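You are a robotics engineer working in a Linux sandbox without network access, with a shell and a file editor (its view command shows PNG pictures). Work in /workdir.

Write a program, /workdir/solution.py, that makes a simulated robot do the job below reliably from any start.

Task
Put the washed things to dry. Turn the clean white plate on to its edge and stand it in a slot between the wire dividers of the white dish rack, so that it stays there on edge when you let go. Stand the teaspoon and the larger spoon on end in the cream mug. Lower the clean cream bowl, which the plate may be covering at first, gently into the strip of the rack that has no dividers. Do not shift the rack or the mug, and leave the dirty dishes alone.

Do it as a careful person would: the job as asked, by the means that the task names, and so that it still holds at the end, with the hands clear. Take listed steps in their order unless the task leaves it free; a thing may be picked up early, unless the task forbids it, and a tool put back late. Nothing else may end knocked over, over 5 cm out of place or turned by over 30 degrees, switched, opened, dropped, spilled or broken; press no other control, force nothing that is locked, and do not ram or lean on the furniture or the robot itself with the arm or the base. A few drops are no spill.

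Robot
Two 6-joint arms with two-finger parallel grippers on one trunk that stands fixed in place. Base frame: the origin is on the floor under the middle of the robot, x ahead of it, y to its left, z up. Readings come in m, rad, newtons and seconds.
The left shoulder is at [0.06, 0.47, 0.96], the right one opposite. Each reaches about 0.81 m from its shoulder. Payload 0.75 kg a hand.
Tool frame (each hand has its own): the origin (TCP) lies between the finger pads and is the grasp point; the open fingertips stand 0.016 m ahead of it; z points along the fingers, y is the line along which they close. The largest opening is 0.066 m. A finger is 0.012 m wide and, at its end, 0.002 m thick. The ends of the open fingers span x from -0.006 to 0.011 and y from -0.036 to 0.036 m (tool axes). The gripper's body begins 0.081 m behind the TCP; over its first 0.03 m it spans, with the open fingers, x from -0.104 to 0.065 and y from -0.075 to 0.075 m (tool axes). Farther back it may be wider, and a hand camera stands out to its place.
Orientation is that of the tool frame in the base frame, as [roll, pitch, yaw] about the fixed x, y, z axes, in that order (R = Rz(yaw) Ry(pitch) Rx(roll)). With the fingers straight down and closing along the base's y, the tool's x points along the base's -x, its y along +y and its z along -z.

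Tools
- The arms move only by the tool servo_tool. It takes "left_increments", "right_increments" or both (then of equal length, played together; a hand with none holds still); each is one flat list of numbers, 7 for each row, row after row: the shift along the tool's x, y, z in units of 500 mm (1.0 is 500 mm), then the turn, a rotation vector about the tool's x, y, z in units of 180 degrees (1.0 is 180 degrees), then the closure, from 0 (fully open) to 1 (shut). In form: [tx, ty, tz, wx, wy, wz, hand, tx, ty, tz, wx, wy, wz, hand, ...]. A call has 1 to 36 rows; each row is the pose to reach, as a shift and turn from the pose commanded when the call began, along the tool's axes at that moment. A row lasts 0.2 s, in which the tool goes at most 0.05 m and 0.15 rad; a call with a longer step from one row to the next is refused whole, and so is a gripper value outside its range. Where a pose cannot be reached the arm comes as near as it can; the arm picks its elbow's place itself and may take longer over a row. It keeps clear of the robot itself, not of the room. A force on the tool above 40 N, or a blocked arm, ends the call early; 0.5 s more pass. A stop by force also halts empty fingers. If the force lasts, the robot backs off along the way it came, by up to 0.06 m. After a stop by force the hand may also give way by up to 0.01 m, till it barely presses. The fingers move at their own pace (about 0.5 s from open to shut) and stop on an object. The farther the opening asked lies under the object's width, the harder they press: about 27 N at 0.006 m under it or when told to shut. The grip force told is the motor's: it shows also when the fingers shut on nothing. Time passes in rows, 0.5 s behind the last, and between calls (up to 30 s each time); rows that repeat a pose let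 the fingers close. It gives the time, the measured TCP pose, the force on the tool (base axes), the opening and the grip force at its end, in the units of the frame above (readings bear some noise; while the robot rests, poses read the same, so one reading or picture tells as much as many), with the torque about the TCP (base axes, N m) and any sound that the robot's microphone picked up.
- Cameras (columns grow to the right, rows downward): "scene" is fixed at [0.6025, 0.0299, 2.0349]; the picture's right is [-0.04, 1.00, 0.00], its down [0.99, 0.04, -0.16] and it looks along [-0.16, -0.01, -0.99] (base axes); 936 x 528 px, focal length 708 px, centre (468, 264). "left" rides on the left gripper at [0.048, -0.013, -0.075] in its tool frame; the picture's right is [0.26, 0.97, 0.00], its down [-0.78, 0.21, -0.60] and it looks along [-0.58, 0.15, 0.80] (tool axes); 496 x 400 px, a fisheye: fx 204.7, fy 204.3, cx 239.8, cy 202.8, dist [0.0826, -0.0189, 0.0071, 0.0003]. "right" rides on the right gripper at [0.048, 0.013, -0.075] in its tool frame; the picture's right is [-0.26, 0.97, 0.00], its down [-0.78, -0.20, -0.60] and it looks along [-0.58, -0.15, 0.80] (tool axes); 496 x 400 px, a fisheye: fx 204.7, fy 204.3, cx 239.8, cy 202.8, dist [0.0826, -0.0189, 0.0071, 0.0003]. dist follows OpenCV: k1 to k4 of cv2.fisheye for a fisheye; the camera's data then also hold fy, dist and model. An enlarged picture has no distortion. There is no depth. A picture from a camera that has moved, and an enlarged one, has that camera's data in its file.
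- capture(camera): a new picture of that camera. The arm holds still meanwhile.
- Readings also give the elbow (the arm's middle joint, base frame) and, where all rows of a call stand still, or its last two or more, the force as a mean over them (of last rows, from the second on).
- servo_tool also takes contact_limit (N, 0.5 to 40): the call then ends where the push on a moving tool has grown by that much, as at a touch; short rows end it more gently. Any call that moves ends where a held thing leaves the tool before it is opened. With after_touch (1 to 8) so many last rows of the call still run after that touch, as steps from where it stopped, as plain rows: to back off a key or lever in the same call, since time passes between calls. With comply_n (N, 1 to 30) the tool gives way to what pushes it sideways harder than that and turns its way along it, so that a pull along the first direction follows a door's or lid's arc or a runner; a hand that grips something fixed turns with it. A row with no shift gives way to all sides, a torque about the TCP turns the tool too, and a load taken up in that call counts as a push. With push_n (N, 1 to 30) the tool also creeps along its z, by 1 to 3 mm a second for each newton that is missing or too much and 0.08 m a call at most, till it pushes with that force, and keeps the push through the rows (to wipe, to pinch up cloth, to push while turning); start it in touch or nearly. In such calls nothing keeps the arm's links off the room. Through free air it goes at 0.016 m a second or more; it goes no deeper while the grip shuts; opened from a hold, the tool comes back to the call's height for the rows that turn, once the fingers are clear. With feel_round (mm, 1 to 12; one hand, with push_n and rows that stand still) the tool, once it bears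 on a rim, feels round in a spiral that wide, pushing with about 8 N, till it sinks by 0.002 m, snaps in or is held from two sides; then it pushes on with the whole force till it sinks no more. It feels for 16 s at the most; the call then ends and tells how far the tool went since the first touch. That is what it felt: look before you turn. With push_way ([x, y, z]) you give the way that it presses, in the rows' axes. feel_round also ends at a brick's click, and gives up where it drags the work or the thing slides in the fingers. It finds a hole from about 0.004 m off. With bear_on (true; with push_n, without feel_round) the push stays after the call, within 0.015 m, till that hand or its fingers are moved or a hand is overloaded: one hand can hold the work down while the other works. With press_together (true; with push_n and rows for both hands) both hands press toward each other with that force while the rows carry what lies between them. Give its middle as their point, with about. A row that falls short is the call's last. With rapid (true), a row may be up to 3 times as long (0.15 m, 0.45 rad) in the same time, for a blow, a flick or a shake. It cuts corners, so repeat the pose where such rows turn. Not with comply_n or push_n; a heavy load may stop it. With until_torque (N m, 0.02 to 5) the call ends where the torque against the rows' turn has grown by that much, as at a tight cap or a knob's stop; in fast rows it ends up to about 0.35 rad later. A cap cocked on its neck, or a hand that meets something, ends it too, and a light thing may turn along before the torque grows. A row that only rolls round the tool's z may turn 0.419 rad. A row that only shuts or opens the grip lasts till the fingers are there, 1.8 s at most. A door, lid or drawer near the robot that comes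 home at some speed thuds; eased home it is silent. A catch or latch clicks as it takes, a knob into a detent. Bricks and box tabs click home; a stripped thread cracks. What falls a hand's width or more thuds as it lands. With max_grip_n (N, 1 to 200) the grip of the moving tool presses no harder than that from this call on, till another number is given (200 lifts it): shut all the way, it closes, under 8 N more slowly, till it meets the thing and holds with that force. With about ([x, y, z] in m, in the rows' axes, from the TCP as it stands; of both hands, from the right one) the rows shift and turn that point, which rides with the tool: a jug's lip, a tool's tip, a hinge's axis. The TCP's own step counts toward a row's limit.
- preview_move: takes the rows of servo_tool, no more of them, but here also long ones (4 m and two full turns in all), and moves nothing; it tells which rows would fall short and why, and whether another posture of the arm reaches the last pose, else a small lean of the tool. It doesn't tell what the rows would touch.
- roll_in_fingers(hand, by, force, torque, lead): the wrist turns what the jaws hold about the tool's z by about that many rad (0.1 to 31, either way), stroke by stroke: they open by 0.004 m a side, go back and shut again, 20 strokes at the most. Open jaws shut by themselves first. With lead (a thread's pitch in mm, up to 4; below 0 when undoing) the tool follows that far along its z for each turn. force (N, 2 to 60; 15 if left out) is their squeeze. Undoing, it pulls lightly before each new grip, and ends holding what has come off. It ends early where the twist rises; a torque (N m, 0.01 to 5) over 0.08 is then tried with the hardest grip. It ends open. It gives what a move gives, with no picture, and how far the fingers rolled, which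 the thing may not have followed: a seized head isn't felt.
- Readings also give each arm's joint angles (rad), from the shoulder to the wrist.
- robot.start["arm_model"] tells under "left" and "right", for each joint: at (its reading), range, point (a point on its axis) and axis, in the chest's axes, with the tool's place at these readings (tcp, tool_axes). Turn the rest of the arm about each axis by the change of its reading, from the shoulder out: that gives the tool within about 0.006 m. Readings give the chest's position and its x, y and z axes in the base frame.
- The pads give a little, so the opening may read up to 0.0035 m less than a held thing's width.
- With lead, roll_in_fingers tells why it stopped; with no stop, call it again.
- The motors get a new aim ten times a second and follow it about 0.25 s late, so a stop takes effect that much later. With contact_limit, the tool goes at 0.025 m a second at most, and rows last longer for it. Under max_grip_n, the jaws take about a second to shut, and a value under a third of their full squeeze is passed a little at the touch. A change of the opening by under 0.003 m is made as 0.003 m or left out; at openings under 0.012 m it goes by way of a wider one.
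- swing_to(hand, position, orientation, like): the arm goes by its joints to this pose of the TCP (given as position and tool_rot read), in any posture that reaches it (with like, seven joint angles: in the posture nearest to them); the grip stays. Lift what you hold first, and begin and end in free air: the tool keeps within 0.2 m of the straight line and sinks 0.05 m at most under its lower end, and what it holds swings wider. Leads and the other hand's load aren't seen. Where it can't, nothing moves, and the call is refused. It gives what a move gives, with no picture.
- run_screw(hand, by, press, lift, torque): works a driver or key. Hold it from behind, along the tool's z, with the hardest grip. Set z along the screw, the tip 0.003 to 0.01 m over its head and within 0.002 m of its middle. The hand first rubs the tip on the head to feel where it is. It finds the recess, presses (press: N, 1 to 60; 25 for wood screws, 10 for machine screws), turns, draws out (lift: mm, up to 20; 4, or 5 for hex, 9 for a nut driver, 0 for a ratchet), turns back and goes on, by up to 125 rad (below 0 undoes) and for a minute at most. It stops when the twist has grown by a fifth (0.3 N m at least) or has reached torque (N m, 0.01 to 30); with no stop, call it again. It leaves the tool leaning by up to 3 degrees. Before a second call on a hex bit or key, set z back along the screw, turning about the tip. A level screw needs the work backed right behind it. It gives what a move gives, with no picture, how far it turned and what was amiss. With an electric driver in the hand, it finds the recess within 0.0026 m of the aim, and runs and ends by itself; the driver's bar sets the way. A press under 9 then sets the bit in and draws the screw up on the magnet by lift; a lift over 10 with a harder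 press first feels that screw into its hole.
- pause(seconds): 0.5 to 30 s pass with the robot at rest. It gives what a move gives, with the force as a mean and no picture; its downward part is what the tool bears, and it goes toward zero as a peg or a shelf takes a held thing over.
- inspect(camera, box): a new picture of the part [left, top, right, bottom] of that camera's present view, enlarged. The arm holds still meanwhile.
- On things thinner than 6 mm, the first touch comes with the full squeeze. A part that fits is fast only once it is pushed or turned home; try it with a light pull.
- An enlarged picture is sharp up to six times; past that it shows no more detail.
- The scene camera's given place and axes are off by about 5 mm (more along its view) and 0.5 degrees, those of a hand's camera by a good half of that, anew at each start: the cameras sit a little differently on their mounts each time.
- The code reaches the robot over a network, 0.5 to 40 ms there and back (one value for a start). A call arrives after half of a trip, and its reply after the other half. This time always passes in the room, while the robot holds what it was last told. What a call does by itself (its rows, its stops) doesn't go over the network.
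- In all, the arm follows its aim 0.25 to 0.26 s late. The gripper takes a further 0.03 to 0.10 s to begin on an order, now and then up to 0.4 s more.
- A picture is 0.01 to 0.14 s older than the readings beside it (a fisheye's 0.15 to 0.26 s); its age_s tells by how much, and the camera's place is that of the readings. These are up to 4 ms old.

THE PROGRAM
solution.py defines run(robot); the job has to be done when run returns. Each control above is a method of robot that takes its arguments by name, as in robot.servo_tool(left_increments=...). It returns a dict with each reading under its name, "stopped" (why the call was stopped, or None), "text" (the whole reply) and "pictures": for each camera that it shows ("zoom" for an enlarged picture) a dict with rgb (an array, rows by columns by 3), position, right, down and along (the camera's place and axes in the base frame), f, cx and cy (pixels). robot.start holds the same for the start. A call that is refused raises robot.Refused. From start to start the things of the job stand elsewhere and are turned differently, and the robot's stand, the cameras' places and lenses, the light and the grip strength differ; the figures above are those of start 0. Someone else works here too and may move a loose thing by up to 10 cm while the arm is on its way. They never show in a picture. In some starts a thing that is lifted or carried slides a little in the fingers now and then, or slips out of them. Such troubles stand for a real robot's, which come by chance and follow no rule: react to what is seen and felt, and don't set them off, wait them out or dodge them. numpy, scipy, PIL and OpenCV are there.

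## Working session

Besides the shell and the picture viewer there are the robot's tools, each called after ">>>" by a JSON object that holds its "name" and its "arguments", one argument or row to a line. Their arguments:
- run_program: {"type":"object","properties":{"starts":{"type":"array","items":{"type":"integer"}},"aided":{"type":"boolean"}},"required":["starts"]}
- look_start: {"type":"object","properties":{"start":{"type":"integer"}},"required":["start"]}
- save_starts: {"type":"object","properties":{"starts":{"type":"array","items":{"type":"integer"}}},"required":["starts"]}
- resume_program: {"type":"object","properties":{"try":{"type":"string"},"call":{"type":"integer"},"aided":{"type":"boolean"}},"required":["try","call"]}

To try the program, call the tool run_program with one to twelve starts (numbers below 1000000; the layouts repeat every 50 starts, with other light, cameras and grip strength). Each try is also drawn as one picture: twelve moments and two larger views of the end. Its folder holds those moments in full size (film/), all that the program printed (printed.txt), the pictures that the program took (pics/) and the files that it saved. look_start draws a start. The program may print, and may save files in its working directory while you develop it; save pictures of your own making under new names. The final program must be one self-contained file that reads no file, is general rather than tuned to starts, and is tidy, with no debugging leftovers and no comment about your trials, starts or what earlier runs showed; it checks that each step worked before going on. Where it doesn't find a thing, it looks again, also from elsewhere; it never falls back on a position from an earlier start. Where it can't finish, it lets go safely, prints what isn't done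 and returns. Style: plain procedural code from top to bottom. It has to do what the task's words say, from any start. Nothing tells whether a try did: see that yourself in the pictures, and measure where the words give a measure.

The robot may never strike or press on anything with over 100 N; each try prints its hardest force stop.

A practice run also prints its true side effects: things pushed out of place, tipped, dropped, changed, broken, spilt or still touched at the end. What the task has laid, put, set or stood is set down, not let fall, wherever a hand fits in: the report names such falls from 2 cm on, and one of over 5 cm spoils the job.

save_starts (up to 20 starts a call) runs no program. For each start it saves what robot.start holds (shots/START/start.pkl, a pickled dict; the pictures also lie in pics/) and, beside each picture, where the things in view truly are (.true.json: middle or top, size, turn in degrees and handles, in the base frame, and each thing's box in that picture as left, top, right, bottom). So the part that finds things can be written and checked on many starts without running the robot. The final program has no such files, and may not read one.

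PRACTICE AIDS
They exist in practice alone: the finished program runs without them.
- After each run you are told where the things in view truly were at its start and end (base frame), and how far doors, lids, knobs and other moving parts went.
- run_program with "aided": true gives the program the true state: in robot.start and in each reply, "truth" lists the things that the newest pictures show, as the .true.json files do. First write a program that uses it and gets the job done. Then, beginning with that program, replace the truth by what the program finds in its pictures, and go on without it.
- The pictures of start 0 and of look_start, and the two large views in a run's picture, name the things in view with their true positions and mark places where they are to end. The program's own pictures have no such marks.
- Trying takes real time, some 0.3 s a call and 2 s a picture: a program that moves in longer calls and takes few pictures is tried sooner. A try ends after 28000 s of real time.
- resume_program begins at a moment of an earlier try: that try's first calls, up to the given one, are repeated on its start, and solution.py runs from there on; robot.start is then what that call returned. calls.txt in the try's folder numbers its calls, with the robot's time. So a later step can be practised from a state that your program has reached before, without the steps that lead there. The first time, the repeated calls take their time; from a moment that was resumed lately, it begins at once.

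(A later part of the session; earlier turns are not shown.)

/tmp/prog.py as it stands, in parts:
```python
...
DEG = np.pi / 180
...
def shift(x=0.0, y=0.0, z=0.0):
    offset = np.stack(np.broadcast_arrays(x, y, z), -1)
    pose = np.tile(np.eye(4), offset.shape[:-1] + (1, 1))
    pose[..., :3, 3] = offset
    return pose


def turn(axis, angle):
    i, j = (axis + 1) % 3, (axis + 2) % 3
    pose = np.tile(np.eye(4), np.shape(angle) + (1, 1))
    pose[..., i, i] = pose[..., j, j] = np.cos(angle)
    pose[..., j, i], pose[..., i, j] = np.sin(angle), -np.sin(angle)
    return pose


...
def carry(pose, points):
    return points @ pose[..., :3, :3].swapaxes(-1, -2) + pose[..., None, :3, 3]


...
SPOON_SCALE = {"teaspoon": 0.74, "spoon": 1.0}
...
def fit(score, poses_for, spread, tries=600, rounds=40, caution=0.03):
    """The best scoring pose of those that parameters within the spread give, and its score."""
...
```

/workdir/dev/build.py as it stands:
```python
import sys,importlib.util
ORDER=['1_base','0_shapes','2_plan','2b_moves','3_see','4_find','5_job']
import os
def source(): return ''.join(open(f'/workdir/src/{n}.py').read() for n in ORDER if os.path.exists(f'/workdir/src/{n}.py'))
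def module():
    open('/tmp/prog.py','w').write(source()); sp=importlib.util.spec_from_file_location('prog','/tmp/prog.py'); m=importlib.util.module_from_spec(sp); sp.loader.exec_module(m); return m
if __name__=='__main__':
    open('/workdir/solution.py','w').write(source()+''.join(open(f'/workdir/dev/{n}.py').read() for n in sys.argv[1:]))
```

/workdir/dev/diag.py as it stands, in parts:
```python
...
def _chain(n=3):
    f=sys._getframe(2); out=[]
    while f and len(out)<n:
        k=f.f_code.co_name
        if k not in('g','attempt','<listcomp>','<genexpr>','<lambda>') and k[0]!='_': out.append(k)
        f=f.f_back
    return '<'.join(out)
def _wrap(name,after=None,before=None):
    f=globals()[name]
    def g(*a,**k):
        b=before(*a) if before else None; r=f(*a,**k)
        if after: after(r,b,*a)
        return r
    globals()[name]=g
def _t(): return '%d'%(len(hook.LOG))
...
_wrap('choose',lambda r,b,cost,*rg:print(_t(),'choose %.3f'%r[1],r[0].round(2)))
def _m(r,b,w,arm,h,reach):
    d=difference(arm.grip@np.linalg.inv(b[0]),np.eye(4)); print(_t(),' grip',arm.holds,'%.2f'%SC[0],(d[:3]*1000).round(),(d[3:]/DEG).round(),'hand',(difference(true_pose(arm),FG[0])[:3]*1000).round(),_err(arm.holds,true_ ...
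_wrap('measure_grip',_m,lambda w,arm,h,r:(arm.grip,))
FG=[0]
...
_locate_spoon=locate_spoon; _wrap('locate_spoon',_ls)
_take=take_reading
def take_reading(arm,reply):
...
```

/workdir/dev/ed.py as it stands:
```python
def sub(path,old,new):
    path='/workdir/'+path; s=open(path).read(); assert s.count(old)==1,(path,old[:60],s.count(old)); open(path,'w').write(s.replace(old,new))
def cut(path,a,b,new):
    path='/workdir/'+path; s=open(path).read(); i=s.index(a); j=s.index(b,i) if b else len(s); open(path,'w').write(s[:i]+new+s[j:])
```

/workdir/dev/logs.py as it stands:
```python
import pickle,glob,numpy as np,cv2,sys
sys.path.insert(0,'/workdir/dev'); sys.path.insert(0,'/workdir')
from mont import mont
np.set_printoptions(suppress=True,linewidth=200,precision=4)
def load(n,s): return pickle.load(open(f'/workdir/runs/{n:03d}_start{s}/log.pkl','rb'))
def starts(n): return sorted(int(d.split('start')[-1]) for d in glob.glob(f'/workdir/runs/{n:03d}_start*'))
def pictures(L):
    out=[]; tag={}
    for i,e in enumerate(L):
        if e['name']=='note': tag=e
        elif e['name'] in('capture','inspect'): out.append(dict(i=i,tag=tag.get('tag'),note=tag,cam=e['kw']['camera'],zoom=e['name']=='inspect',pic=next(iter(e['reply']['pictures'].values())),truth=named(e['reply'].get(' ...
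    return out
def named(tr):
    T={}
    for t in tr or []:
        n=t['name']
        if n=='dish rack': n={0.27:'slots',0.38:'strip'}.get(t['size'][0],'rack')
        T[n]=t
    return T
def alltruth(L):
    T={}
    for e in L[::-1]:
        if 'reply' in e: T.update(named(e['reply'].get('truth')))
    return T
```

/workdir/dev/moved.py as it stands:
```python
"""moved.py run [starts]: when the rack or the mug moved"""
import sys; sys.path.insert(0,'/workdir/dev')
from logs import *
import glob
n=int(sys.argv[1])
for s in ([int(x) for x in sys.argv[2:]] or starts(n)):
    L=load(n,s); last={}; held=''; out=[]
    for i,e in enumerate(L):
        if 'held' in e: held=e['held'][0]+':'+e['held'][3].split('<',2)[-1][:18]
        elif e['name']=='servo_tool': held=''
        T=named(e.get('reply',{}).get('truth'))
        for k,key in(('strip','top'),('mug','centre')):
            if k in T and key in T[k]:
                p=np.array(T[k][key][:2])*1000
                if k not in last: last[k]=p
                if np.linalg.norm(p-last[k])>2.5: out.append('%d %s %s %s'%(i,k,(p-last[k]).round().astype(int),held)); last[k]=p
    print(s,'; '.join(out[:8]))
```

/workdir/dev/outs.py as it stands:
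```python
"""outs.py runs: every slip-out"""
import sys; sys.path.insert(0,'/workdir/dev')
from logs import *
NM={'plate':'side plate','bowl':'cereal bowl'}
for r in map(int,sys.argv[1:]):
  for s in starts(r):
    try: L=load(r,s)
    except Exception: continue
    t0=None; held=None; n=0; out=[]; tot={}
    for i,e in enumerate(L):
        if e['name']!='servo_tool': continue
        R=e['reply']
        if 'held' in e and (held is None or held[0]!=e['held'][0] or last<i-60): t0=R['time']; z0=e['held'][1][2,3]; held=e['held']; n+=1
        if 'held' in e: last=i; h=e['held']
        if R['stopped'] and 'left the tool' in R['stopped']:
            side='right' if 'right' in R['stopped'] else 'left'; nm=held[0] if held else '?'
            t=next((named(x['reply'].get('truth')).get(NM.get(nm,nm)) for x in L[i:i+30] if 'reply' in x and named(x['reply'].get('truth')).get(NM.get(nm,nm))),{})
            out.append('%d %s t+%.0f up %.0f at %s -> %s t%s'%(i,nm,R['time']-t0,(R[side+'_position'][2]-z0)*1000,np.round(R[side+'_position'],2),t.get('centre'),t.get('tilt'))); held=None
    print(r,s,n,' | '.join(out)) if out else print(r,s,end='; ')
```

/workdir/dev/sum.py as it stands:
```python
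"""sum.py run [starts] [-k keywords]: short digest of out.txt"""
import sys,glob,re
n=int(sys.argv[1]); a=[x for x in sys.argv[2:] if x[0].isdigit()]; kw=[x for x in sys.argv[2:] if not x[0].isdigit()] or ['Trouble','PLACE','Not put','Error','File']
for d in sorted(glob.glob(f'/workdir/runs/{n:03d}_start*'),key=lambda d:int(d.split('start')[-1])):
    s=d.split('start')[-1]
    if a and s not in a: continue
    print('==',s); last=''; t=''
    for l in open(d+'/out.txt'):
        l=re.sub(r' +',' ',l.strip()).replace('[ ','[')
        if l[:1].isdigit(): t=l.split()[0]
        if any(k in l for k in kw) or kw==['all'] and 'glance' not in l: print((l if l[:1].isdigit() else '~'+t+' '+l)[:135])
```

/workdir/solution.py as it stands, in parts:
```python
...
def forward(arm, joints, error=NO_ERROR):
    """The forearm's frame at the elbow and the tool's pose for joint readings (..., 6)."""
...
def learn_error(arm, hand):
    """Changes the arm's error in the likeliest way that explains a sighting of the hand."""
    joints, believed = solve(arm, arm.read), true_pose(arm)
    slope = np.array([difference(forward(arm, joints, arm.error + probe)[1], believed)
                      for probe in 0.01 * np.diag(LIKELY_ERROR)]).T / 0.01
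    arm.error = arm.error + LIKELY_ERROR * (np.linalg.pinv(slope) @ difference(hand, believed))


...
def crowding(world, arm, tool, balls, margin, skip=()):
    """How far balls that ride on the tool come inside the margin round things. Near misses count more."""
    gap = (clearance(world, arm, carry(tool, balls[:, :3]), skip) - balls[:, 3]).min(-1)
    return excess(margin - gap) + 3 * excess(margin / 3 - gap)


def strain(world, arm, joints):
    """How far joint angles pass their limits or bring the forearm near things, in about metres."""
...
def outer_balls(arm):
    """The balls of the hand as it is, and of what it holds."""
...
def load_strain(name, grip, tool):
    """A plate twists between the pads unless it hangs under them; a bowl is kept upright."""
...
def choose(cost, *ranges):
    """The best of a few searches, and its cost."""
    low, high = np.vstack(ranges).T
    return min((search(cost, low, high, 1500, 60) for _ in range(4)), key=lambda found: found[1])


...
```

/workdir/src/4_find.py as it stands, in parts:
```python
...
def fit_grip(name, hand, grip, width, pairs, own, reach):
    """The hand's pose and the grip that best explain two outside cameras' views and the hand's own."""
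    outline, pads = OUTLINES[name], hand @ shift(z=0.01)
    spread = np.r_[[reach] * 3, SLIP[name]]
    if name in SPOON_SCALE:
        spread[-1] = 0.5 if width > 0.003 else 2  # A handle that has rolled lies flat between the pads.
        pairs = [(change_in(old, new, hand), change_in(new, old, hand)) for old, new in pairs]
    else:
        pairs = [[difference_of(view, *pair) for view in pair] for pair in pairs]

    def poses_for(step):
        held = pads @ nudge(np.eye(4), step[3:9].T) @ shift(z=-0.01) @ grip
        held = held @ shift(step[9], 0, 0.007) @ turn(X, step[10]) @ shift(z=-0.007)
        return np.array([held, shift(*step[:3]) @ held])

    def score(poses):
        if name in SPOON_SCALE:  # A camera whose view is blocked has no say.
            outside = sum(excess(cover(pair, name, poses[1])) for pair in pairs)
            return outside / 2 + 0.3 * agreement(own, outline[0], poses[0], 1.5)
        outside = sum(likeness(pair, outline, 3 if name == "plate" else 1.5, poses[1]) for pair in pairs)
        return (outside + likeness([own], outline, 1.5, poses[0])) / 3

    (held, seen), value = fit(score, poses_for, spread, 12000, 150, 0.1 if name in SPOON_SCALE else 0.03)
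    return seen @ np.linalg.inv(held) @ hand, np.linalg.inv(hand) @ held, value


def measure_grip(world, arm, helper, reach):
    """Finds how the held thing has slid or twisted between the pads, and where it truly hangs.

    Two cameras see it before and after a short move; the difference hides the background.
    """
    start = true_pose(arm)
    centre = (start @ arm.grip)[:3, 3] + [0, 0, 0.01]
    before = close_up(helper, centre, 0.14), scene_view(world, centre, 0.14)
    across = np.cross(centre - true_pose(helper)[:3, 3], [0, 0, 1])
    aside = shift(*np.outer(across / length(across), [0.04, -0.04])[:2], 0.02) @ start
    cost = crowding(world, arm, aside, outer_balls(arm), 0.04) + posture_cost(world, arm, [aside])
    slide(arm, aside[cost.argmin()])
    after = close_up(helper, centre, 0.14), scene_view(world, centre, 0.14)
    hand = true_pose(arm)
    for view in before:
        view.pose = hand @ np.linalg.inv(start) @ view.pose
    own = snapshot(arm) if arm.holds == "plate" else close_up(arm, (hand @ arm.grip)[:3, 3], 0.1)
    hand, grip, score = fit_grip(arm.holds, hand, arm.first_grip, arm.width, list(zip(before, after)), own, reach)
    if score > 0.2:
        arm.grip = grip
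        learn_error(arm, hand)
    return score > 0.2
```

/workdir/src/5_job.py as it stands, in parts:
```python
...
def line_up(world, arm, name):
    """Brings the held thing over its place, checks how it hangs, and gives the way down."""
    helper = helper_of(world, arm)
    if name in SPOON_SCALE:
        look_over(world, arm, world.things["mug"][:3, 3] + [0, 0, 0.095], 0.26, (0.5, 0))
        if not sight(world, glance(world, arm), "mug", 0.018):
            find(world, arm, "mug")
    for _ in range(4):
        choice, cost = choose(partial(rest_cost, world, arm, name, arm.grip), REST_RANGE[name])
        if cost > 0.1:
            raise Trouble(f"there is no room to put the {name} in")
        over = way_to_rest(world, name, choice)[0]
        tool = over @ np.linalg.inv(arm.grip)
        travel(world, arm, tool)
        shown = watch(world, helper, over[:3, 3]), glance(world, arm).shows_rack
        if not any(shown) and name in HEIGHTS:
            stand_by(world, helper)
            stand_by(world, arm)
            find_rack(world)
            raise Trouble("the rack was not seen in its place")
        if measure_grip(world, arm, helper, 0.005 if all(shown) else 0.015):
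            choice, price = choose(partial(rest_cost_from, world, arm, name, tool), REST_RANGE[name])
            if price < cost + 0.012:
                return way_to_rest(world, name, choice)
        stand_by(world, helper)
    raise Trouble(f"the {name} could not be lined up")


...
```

```bash
cd /workdir && export OMP_NUM_THREADS=1; python3 - <<'E'
import sys; sys.path.insert(0,'dev')
from ed import *
sub('src/4_find.py','''    (held, seen), value = fit(score, poses_for, spread, 12000, 150, 0.1 if name in SPOON_SCALE else 0.03)
''','''    fits = [fit(score, poses_for, spread, 12000, 150, 0.1 if name in SPOON_SCALE else 0.03)]
    if name in SPOON_SCALE:  # A wide swing between the pads is rare, and has to explain the views clearly better.
        spread[7] = 0.25
        fits.append(fit(score, poses_for, spread, 12000, 150, 0.1))
    (held, seen), value = fits[0] if fits[0][1] > fits[-1][1] + 0.05 else fits[-1]
''')
E
python3 dev/t_grip5.py "[25,30]" | cut -c1-75 | sed 's/bowl//g' | paste - - 
```

```text
25: 15:1 tea w 7.3   3,   3 a 5 -> 0.41   4,  -1 a 4 rot [-14   1  	25: 18:1 tea w 7.5  10, -11 a 2 -> 0.34   8,  -8 a 3 rot [2 3 1]
25: 18:2 spo w10.5  13,   9 a 3 -> 0.48  11, -11 a 2 rot [10  0 -1]	25: 18:3 spo w10.5  13,   2 a 2 -> 0.44   8,  -9 a 1 rot [-2  1  0]
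25: 23:1 tea w 7.0   3,  -5 a 2 -> 0.48   2,  -7 a 2 rot [4 0 0]	25: 23:2 spo w 9.2   3,  -5 a 2 -> 0.38   4,   1 a 2 rot [-1  1 -1]
25: 24:1 tea w 7.2   7,   1 a 3 -> 0.49   1,  -4 a 0 rot [-2  3  0]	25: 24:2 spo w 8.6   6,   4 a 3 -> 0.48   8, -13 a 2 rot [-5  0  1]
25: 26:1 tea w 7.0   4,  -8 a 4 -> 0.48   3,  -8 a 2 rot [-10  -2  	25: 26:2 spo w10.4   3,  14 a 2 -> 0.34   5,   0 a 2 rot [5 0 1]
25: 26:3 spo w10.4   2,  12 a 1 -> 0.34   3,  -8 a 1 rot [0 0 0]	25: 27:1 tea w 8.0   6,   5 a 2 -> 0.43   3,  -7 a 0 rot [ 3 -1  0]
25: 27:2 spo w 1.8  18,   6 a 9 -> 0.43   5,  -7 a 3 rot [95  7  7]	30: 34:1 tea w 7.0   7,  -4 a 2 -> 0.56  10,  -3 a 1 rot [8 0 1]
30: 34:2 spo w 9.6   7,  -5 a 1 -> 0.58  15,  -1 a 2 rot [ 8 -1 -2]	30: 35:1 tea w 7.2   5,   6 a 3 -> 0.41   5, -11 a 8 rot [2 5 1]
30: 35:2 spo w 9.0   8,   6 a 3 -> 0.58   7, -10 a 7 rot [-8 -4 -2]	30: 35:3 spo w 9.0   7,  11 a 3 -> 0.53   7,  -5 a 5 rot [-1 -1 -2]
30: 36:1 tea w 7.3   2,   6 a 1 -> 0.41   4,  -3 a 2 rot [2 2 1]	30: 36:2 spo w 1.8  18,  16 a10 -> 0.45   6, -10 a 6 rot [-82   0 -
30: 36:3 spo w 1.8  10,  10 a10 -> 0.38   8,  -5 a 6 rot [-79  -3 -	30: 36:4 spo w 1.8  15,  12 a12 -> 0.36  13,  -3 a 7 rot [-90  -1 -
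30: 36:5 spo w 1.8  10,  16 a10 -> 0.37   8,  -3 a 6 rot [-75  -2 -	30: 36:6 spo w10.9  19,  16 a 1 -> 0.45   5,   5 a 1 rot [-7  1 -1]
30: 37:1 tea w 8.1  15,  10 a 9 -> 0.61   8,  -5 a 2 rot [ 4  6 -1]	30: 37:2 spo w10.4  16,   7 a 7 -> 0.43   6,  -9 a 4 rot [ 2 11 -2]
30: 38:1 tea w 7.3   4,   1 a 1 -> 0.60   5,  -2 a 2 rot [ 1  0 -2]	30: 38:2 spo w 9.8  14,  -8 a 5 -> 0.63   2,  -1 a 0 rot [11  4 -1]
30: 39:1 tea w 1.5  16,  23 a 6 -> 0.33   5,   2 a 3 rot [ 67   4 -	30: 39:2 tea w 1.5  18,  25 a 7 -> 0.40   3,  -3 a 0 rot [ 82   5 -
30: 39:3 tea w 1.5  23,  23 a 8 -> 0.35   1,  -6 a 3 rot [ 87   1 -	30: 39:4 tea w 1.5  23,  23 a 6 -> 0.43   3,  -2 a 2 rot [ 99  -1 -
30: 39:5 tea w 1.5  24,  22 a 8 -> 0.25  34,  14 a 6 rot [-88  10  	30: 39:6 tea w 1.5  11,  28 a 6 -> 0.39   1,   1 a 2 rot [ 76   4 -
30: 39:7 tea w 1.5  14,  27 a 6 -> 0.35   6,  -2 a 5 rot [ 78  11 -	30: 39:8 spo w 9.6   5,  10 a 2 -> 0.50   4,   1 a 2 rot [ 0 -2 -1]
```

```bash
cd /workdir && export OMP_NUM_THREADS=1; python3 - <<'E'
import sys; sys.path.insert(0,'dev')
from ed import *
sub('src/4_find.py','def measure_grip(world, arm, helper, reach):','def measure_grip(world, arm, helper, reach, least):')
sub('src/4_find.py','''    if score > 0.2:
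        arm.grip = grip
        learn_error(arm, hand)
    return score > 0.2''','''    if score > least:
        arm.grip = grip
        learn_error(arm, hand)
    return score > least''')
sub('src/5_job.py','''    for _ in range(4):
        choice, cost = choose(partial(rest_cost, world''','''    for least in (0.3, 0.3, 0.2, 0.2):  # If a camera's view stays blocked, a weaker match has to do.
        choice, cost = choose(partial(rest_cost, world''')
sub('src/5_job.py','0.005 if all(shown) else 0.015):','0.005 if all(shown) else 0.015, least):')
sub('dev/diag.py','def _m(r,b,w,arm,h,reach):','def _m(r,b,w,arm,h,reach,least):')
sub('dev/diag.py',"lambda w,arm,h,r:(arm.grip,))","lambda w,arm,h,r,l:(arm.grip,))")
sub('dev/diag.py',"_take=take_reading","""def _pr(r,b,w,arm,goal):
    J=r[-1]; T=forward(arm,J,arm.error)[1]; h=crowding(w,arm,T,outer_balls(arm),0)+strain(w,arm,J)+2*load_strain(arm.holds,arm.grip,T)
    if h>.015: print(_t(),' HAZARD %.3f'%h,_chain(3))
_wrap('plan_route',_pr)
_take=take_reading""")
E
grep -h " grip \(plate\|bowl\)" runs/0{25,28,30}_start*/out.txt | awk '{print $3,$4}' | sort | awk '{a[$1]=a[$1]" "$2} END{for(k in a) print k,a[k]}'; python3 dev/build.py diag; python3 -m pyflakes solution.py 2>/dev/null | head
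```

```text
plate  0.34 0.35 0.35 0.36 0.36 0.37 0.38 0.38 0.39 0.40 0.41 0.43 0.43 0.45 0.45 0.47 0.47 0.48
bowl  0.40 0.40 0.41 0.41 0.42 0.44 0.46 0.46 0.47 0.48 0.49 0.50 0.50 0.51 0.51 0.53 0.54 0.55 0.56 0.56 0.56 0.56 0.57 0.61 0.61
```

>>> {"name": "run_program", "arguments": {
  "starts": [36,39,33,29],
  "aided": true
}}

```text
start 36: the program ran to its end; ended at 850 s after 667 calls; force stops 0; side effects: none; picture: runs/031_start36/film.png
truly, at the start (base frame, m): side plate middle [0.46, 0.33, 0.972], turned -90.0 degrees; dish rack top [0.448, -0.01, 0.924], turned -90.0 degrees; teaspoon middle [0.356, -0.329, 0.907], turned -15.0 degrees; spoon middle [0.309, -0.395, 0.909], turned -180.0 degrees; cereal bowl middle [0.46, 0.33, 0.934], turned -90.0 degrees; dish rack top [0.317, -0.05, 0.924], turned -90.0 degrees; spray bottle trigger middle [0.364, 0.611, 1.125], turned to -0.0 degrees (shut 0.0, open 20.0); spray bottle middle [0.4, 0.605, 1.035], turned -10.0 degrees; mug middle [0.48, -0.368, 0.947], turned -90.0 degrees; kitchen scale tare button middle [0.299, 0.715, 0.919], slid to -0.0 (shut 0.0, open 0.002); dishwasher program dial middle [0.263, -0.463, 0.782], turned to 0.0 degrees (shut 0.0, open 240.0); dishwasher power button middle [0.272, -0.405, 0.776], slid to -0.0 (shut 0.0, open 0.002); kitchen scale middle [0.385, 0.77, 0.909], turned -90.0 degrees; front ring knob middle [0.613, -0.409, 0.913], turned to 0.0 degrees (shut 0.0, open 270.0); kettle switch middle [0.596, 0.668, 0.938], turned to 0.0 degrees (shut 0.0, open 14.0); dish cloth middle [0.39, -0.797, 0.904], its own corners [[0.253, -0.68, 0.903], [0.267, -0.931, 0.904], [0.526, -0.917, 0.905], [0.509, -0.661, 0.903]], 100% lying open
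truly, at the end (base frame, m): side plate middle [0.453, 0.095, 1.02], turned -7.0 degrees; dish rack top [0.448, -0.012, 0.924], turned -90.0 degrees; teaspoon middle [0.486, -0.34, 0.965], turned -83.0 degrees; drying mug top [0.48, -0.35, 0.907], turned -90.0 degrees; spoon middle [0.499, -0.37, 0.983], turned 139.0 degrees; cereal bowl middle [0.323, -0.08, 0.958], turned 179.0 degrees; dish rack top [0.317, -0.051, 0.924], turned -90.0 degrees; spray bottle trigger middle [0.364, 0.611, 1.125], turned to -0.0 degrees (shut 0.0, open 20.0); spray bottle middle [0.4, 0.605, 1.035], turned -10.0 degrees; mug middle [0.48, -0.368, 0.947], turned -90.0 degrees; cooker hood low fan button middle [0.604, -0.479, 1.562], slid to -0.0 (shut 0.0, open 0.002); cooker hood light button middle [0.604, -0.429, 1.562], slid to -0.0 (shut 0.0, open 0.002); cooker hood high fan button middle [0.604, -0.514, 1.562], slid to -0.0 (shut 0.0, open 0.002); front ring knob middle [0.613, -0.409, 0.913], turned to 0.0 degrees (shut 0.0, open 270.0)
truly, parts that move: spray bottle trigger turns from 0 (shut) to 20 (open) degrees: -0 at the start, -0 to -0 on the way, -0 at the end; kitchen scale tare button slides from 0 (shut) to 2 (open) mm: -0 at the start, -0 to -0 on the way, -0 at the end; dishwasher program dial turns from 0 (shut) to 240 (open) degrees: 0 at the start, 0 to 0 on the way, 0 at the end; dishwasher power button slides from 0 (shut) to 2 (open) mm: -0 at the start, -0 to -0 on the way, -0 at the end; front ring knob turns from 0 (shut) to 270 (open) degrees: 0 at the start, 0 to 0 on the way, 0 at the end; kettle switch turns from 0 (shut) to 14 (open) degrees: 0 at the start, 0 to 0 on the way, 0 at the end; back ring knob turns from 0 (shut) to 270 (open) degrees: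 0 at the start, 0 to 0 on the way, 0 at the end; cooker hood light button slides from 0 (shut) to 2 (open) mm: -0 at the start, -0 to -0 on the way, -0 at the end

start 39: the program ran to its end; ended at 728 s after 572 calls; force stops 0; side effects: none; picture: runs/031_start39/film.png
truly, at the start (base frame, m): side plate middle [0.51, 0.38, 0.972], turned -90.0 degrees; dish rack top [0.498, 0.04, 0.924], turned -90.0 degrees; teaspoon middle [0.473, -0.283, 0.907], turned -176.0 degrees; spoon middle [0.359, -0.345, 0.909], turned -180.0 degrees; dish rack top [0.367, 0.0, 0.924], turned -90.0 degrees; spray bottle trigger middle [0.414, 0.661, 1.125], turned to -0.0 degrees (shut 0.0, open 20.0); spray bottle middle [0.45, 0.655, 1.035], turned -10.0 degrees; mug middle [0.531, -0.398, 0.947], turned 170.0 degrees; dishwasher program dial middle [0.313, -0.413, 0.782], turned to 0.0 degrees (shut 0.0, open 240.0); kitchen scale tare button middle [0.349, 0.765, 0.919], slid to -0.0 (shut 0.0, open 0.002); dish cloth middle [0.44, -0.747, 0.904], its own corners [[0.303, -0.63, 0.903], [0.317, -0.881, 0.904], [0.576, -0.867, 0.905], [0.559, -0.611, 0.903]], 100% lying open; kitchen scale middle [0.435, 0.82, 0.909], turned -90.0 degrees
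truly, at the end (base frame, m): side plate middle [0.5, 0.143, 1.02], turned -7.0 degrees; dish rack top [0.498, 0.036, 0.924], turned -90.0 degrees; teaspoon middle [0.547, -0.375, 0.973], turned -98.0 degrees; drying mug top [0.549, -0.401, 0.907], turned 170.0 degrees; spoon middle [0.577, -0.395, 0.984], turned -154.0 degrees; cereal bowl middle [0.372, -0.03, 0.958], turned 149.0 degrees; dish rack top [0.366, -0.003, 0.924], turned -90.0 degrees; mug middle [0.532, -0.398, 0.947], turned 170.0 degrees; spray bottle middle [0.45, 0.655, 1.035], turned -10.0 degrees; front ring knob middle [0.663, -0.359, 0.913], turned to 0.0 degrees (shut 0.0, open 270.0); dishwasher program dial middle [0.313, -0.413, 0.782], turned to 0.0 degrees (shut 0.0, open 240.0)
truly, parts that move: spray bottle trigger turns from 0 (shut) to 20 (open) degrees: -0 at the start, -0 to -0 on the way, -0 at the end; dishwasher program dial turns from 0 (shut) to 240 (open) degrees: 0 at the start, 0 to 0 on the way, 0 at the end; kitchen scale tare button slides from 0 (shut) to 2 (open) mm: -0 at the start, -0 to -0 on the way, -0 at the end; back ring knob turns from 0 (shut) to 270 (open) degrees: 0 at the start, 0 to 0 on the way, 0 at the end; front ring knob turns from 0 (shut) to 270 (open) degrees: 0 at the start, 0 to 0 on the way, 0 at the end; top drawer slides from 0 (shut) to 475 (open) mm: 0 at the start, 0 to 0 on the way, 0 at the end; second drawer slides from 0 (shut) to 475 (open) mm: 0 at the start, 0 to 0 on the way, 0 at the end; kettle switch turns from 0 (shut) to 14 (open) degrees: 0 at the start, 0 to 0 on the way, 0 at the end

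start 33: the program ran to its end; ended at 840 s after 608 calls; force stops 0; side effects: none; picture: runs/031_start33/film.png
truly, at the start (base frame, m): side plate middle [0.46, 0.33, 0.972], turned -90.0 degrees; dish rack top [0.448, -0.01, 0.924], turned -90.0 degrees; teaspoon middle [0.352, -0.321, 0.907], turned 175.0 degrees; drying mug top [0.5, -0.328, 0.907], turned -112.0 degrees; spoon middle [0.309, -0.395, 0.909], turned -180.0 degrees; cereal bowl middle [0.46, 0.33, 0.934], turned -90.0 degrees; dish rack top [0.317, -0.05, 0.924], turned -90.0 degrees; spray bottle trigger middle [0.364, 0.611, 1.125], turned to -0.0 degrees (shut 0.0, open 20.0); spray bottle middle [0.4, 0.605, 1.035], turned -10.0 degrees; mug middle [0.493, -0.345, 0.947], turned -112.0 degrees; kitchen scale tare button middle [0.299, 0.715, 0.919], slid to -0.0 (shut 0.0, open 0.002); dishwasher program dial middle [0.263, -0.463, 0.782], turned to 0.0 degrees (shut 0.0, open 240.0); dishwasher power button middle [0.272, -0.405, 0.776], slid to -0.0 (shut 0.0, open 0.002); kitchen scale middle [0.385, 0.77, 0.909], turned -90.0 degrees; front ring knob middle [0.613, -0.409, 0.913], turned to 0.0 degrees (shut 0.0, open 270.0); kettle switch middle [0.596, 0.668, 0.938], turned to 0.0 degrees (shut 0.0, open 14.0)
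truly, at the end (base frame, m): side plate middle [0.442, 0.097, 1.021], turned -11.0 degrees; dish rack top [0.448, -0.01, 0.924], turned -90.0 degrees; teaspoon middle [0.49, -0.304, 0.973], turned -72.0 degrees; drying mug top [0.5, -0.328, 0.907], turned -112.0 degrees; spoon middle [0.479, -0.311, 0.982], turned -42.0 degrees; cereal bowl middle [0.323, -0.077, 0.958], turned -166.0 degrees; dish rack top [0.316, -0.05, 0.924], turned -90.0 degrees; spray bottle trigger middle [0.364, 0.611, 1.125], turned to -0.0 degrees (shut 0.0, open 20.0); spray bottle middle [0.4, 0.605, 1.035], turned -10.0 degrees; mug middle [0.493, -0.345, 0.947], turned -112.0 degrees; front ring knob middle [0.613, -0.409, 0.913], turned to 0.0 degrees (shut 0.0, open 270.0); dishwasher program dial middle [0.263, -0.463, 0.782], turned to 0.0 degrees (shut 0.0, open 240.0)
truly, parts that move: spray bottle trigger turns from 0 (shut) to 20 (open) degrees: -0 at the start, -0 to -0 on the way, -0 at the end; kitchen scale tare button slides from 0 (shut) to 2 (open) mm: -0 at the start, -0 to -0 on the way, -0 at the end; dishwasher program dial turns from 0 (shut) to 240 (open) degrees: 0 at the start, 0 to 0 on the way, 0 at the end; dishwasher power button slides from 0 (shut) to 2 (open) mm: -0 at the start, -0 to -0 on the way, -0 at the end; front ring knob turns from 0 (shut) to 270 (open) degrees: 0 at the start, 0 to 0 on the way, 0 at the end; kettle switch turns from 0 (shut) to 14 (open) degrees: 0 at the start, 0 to 0 on the way, 0 at the end; back ring knob turns from 0 (shut) to 270 (open) degrees: 0 at the start, 0 to 0 on the way, 0 at the end; top drawer slides from 0 (shut) to 475 (open) mm: 0 at the start, 0 to 0 on the way, 0 at the end

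start 29: the program ran to its end; ended at 609 s after 465 calls; force stops 0; side effects: none; picture: runs/031_start29/film.png
truly, at the start (base frame, m): side plate middle [0.56, 0.38, 0.972], turned -90.0 degrees; dish rack top [0.548, 0.04, 0.924], turned -90.0 degrees; teaspoon middle [0.47, -0.32, 0.907], turned -180.0 degrees; drying mug top [0.609, -0.418, 0.907], turned -161.0 degrees; spoon middle [0.409, -0.345, 0.909], turned -180.0 degrees; cereal bowl middle [0.56, 0.38, 0.934], turned -90.0 degrees; dish rack top [0.417, 0.0, 0.924], turned -90.0 degrees; spray bottle trigger middle [0.464, 0.661, 1.125], turned to -0.0 degrees (shut 0.0, open 20.0); spray bottle middle [0.5, 0.655, 1.035], turned -10.0 degrees; mug middle [0.592, -0.424, 0.947], turned -161.0 degrees; dishwasher program dial middle [0.363, -0.413, 0.782], turned to 0.0 degrees (shut 0.0, open 240.0); kitchen scale tare button middle [0.399, 0.765, 0.919], slid to -0.0 (shut 0.0, open 0.002); dish cloth middle [0.49, -0.747, 0.904], its own corners [[0.353, -0.63, 0.903], [0.367, -0.881, 0.904], [0.626, -0.867, 0.905], [0.609, -0.611, 0.903]], 100% lying open
truly, at the end (base frame, m): side plate middle [0.522, 0.147, 1.02], turned -8.0 degrees; dish rack top [0.548, 0.04, 0.924], turned -90.0 degrees; teaspoon middle [0.621, -0.4, 0.971], turned -92.0 degrees; drying mug top [0.609, -0.418, 0.907], turned -161.0 degrees; spoon middle [0.636, -0.42, 0.982], turned 176.0 degrees; cereal bowl middle [0.422, -0.053, 0.958], turned -170.0 degrees; dish rack top [0.417, 0.0, 0.924], turned -90.0 degrees; spray bottle trigger middle [0.464, 0.661, 1.125], turned to -0.0 degrees (shut 0.0, open 20.0); spray bottle middle [0.5, 0.655, 1.035], turned -10.0 degrees; mug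 middle [0.592, -0.424, 0.947], turned -161.0 degrees; front ring knob middle [0.713, -0.359, 0.913], turned to 0.0 degrees (shut 0.0, open 270.0)
truly, parts that move: spray bottle trigger turns from 0 (shut) to 20 (open) degrees: -0 at the start, -0 to -0 on the way, -0 at the end; dishwasher program dial turns from 0 (shut) to 240 (open) degrees: 0 at the start, 0 to 0 on the way, 0 at the end; kitchen scale tare button slides from 0 (shut) to 2 (open) mm: -0 at the start, -0 to -0 on the way, -0 at the end; front ring knob turns from 0 (shut) to 270 (open) degrees: 0 at the start, 0 to 0 on the way, 0 at the end; top drawer slides from 0 (shut) to 475 (open) mm: 0 at the start, 0 to 0 on the way, 0 at the end; kettle switch turns from 0 (shut) to 14 (open) degrees: 0 at the start, 0 to 0 on the way, 0 at the end; second drawer slides from 0 (shut) to 475 (open) mm: 0 at the start, 0 to 0 on the way, 0 at the end; back ring knob turns from 0 (shut) to 270 (open) degrees: 0 at the start, 0 to 0 on the way, 0 at the end
```

```bash
cd /workdir && export OMP_NUM_THREADS=1; python3 dev/sum.py 31 Trouble PLACE HAZARD Error short\ put; python3 dev/moved.py 31; python3 dev/outs.py 31; python3 - <<'E'
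import sys; sys.path.insert(0,'dev')
from t_hand import *
for r in (25,28,30,31):
  o=[]
  for s in starts(r):
    L=load(r,s); T={}
    for e in L:
        T.update(named(e.get('reply',{}).get('truth')))
    st=T['strip']; R=shift(*st['top'][:2],.9)@turn(Z,(st['yaw']+90)*DEG)@shift(.083); p=T['side plate']
    o.append('%d:a%.0f t%d'%(s,carry(np.linalg.inv(R),np.array([p['centre']]))[0,0]*1e3,p['tilt']))
  print(r,*o)
E
```

```text
== 29
111 short put [1. 4. -4.] w 0.0038
137 IN PLACE plate 0.43 err [0 1 -2] true [0.522, 0.147, 1.02] 81
256 short put [-0. -1. 0.] w 0.0077
277 IN PLACE teaspoon 0.46 err [5 3 2] true [0.614, -0.397, 0.971] 68
382 short put [0. 2. 1.] w 0.0106
403 IN PLACE spoon 0.62 err [3 3 -1] true [0.636, -0.42, 0.982] 54
505 short put [-2. 3. -3.] w 0.004
533 IN PLACE bowl 0.61 err [1 2 -3] true [0.422, -0.053, 0.958] 0
== 33
112 short put [-1. 1. 5.] w 0.0038
137 IN PLACE plate 0.36 err [1 3 -2] true [0.442, 0.097, 1.021] 81
337 short put [0. -1. -1.] w 0.0068
357 IN PLACE teaspoon 0.36 err [-1 2 2] true [0.491, -0.306, 0.972] 72
464 short put [1. 0. -1.] w 0.0097
484 NOT IN PLACE spoon 0.29 err [8 -3 20] true [0.479, -0.311, 0.982] 55
500 NOT IN PLACE spoon 0.32 err [8 -3 20] true [0.479, -0.311, 0.982] 55
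~542 Trouble: the spoon is not to be seen
557 IN PLACE spoon 0.35 err [0 4 1] true [0.479, -0.311, 0.982] 55
670 short put [-4. 1. 0.] w 0.0099
699 IN PLACE bowl 0.57 err [0 1 -1] true [0.323, -0.077, 0.958] 0
== 36
113 short put [-1. 3. 5.] w 0.0039
138 IN PLACE plate 0.39 err [2 7 -4] true [0.453, 0.095, 1.02] 81
~262 Trouble: the fingers did not get a good hold of the teaspoon
452 short put [2. -1. 0.] w 0.0073
474 IN PLACE teaspoon 0.38 err [-3 3 3] true [0.478, -0.332, 0.969] 68
577 short put [-0. 0. 1.] w 0.0094
600 IN PLACE spoon 0.56 err [-5 3 1] true [0.499, -0.37, 0.983] 55
718 short put [-3. 3. 1.] w 0.0107
747 IN PLACE bowl 0.58 err [0 1 -1] true [0.323, -0.08, 0.958] 0
== 39
117 short put [-3. 0. 3.] w 0.0039
143 IN PLACE plate 0.30 err [2 -7 10] true [0.499, 0.146, 1.02] 81
343 short put [-1. -0. 1.] w 0.0067
364 IN PLACE teaspoon 0.47 err [0 1 3] true [0.547, -0.377, 0.972] 70
473 short put [1. -1. 0.] w 0.0091
496 IN PLACE spoon 0.63 err [7 -3 0] true [0.577, -0.395, 0.984] 56
613 short put [-2. 1. 6.] w 0.0108
641 IN PLACE bowl 0.60 err [-1 4 -1] true [0.372, -0.03, 0.958] 0
29 
33 
36 
39 609 strip [-1 -3] bowl:creep<put<move_to_
31 29; 31 33; 31 36; 31 39; 25 15:a49 t81 18:a11 t84 23:a43 t81 24:a52 t81 26:a52 t81 27:a60 t94
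28 28:a56 t81 29:a54 t81 30:a46 t81 31:a40 t81 32:a55 t81 33:a51 t81
30 34:a52 t81 35:a47 t90 36:a50 t81 37:a8 t83 38:a41 t81 39:a49 t81
31 29:a22 t81 33:a43 t81 36:a53 t81 39:a51 t81
```

```bash
cd /workdir && wc -l src/* && ls runs | tail -20
```

```text
   90 src/0_shapes.py
  208 src/1_base.py
  153 src/2_plan.py
  151 src/2b_moves.py
  187 src/3_see.py
  285 src/4_find.py
  251 src/5_job.py
 1325 total
025_start26
025_start27
027_start23
028_start28
028_start29
028_start30
028_start31
028_start32
028_start33
029_start29
030_start34
030_start35
030_start36
030_start37
030_start38
030_start39
031_start29
031_start33
031_start36
031_start39
```

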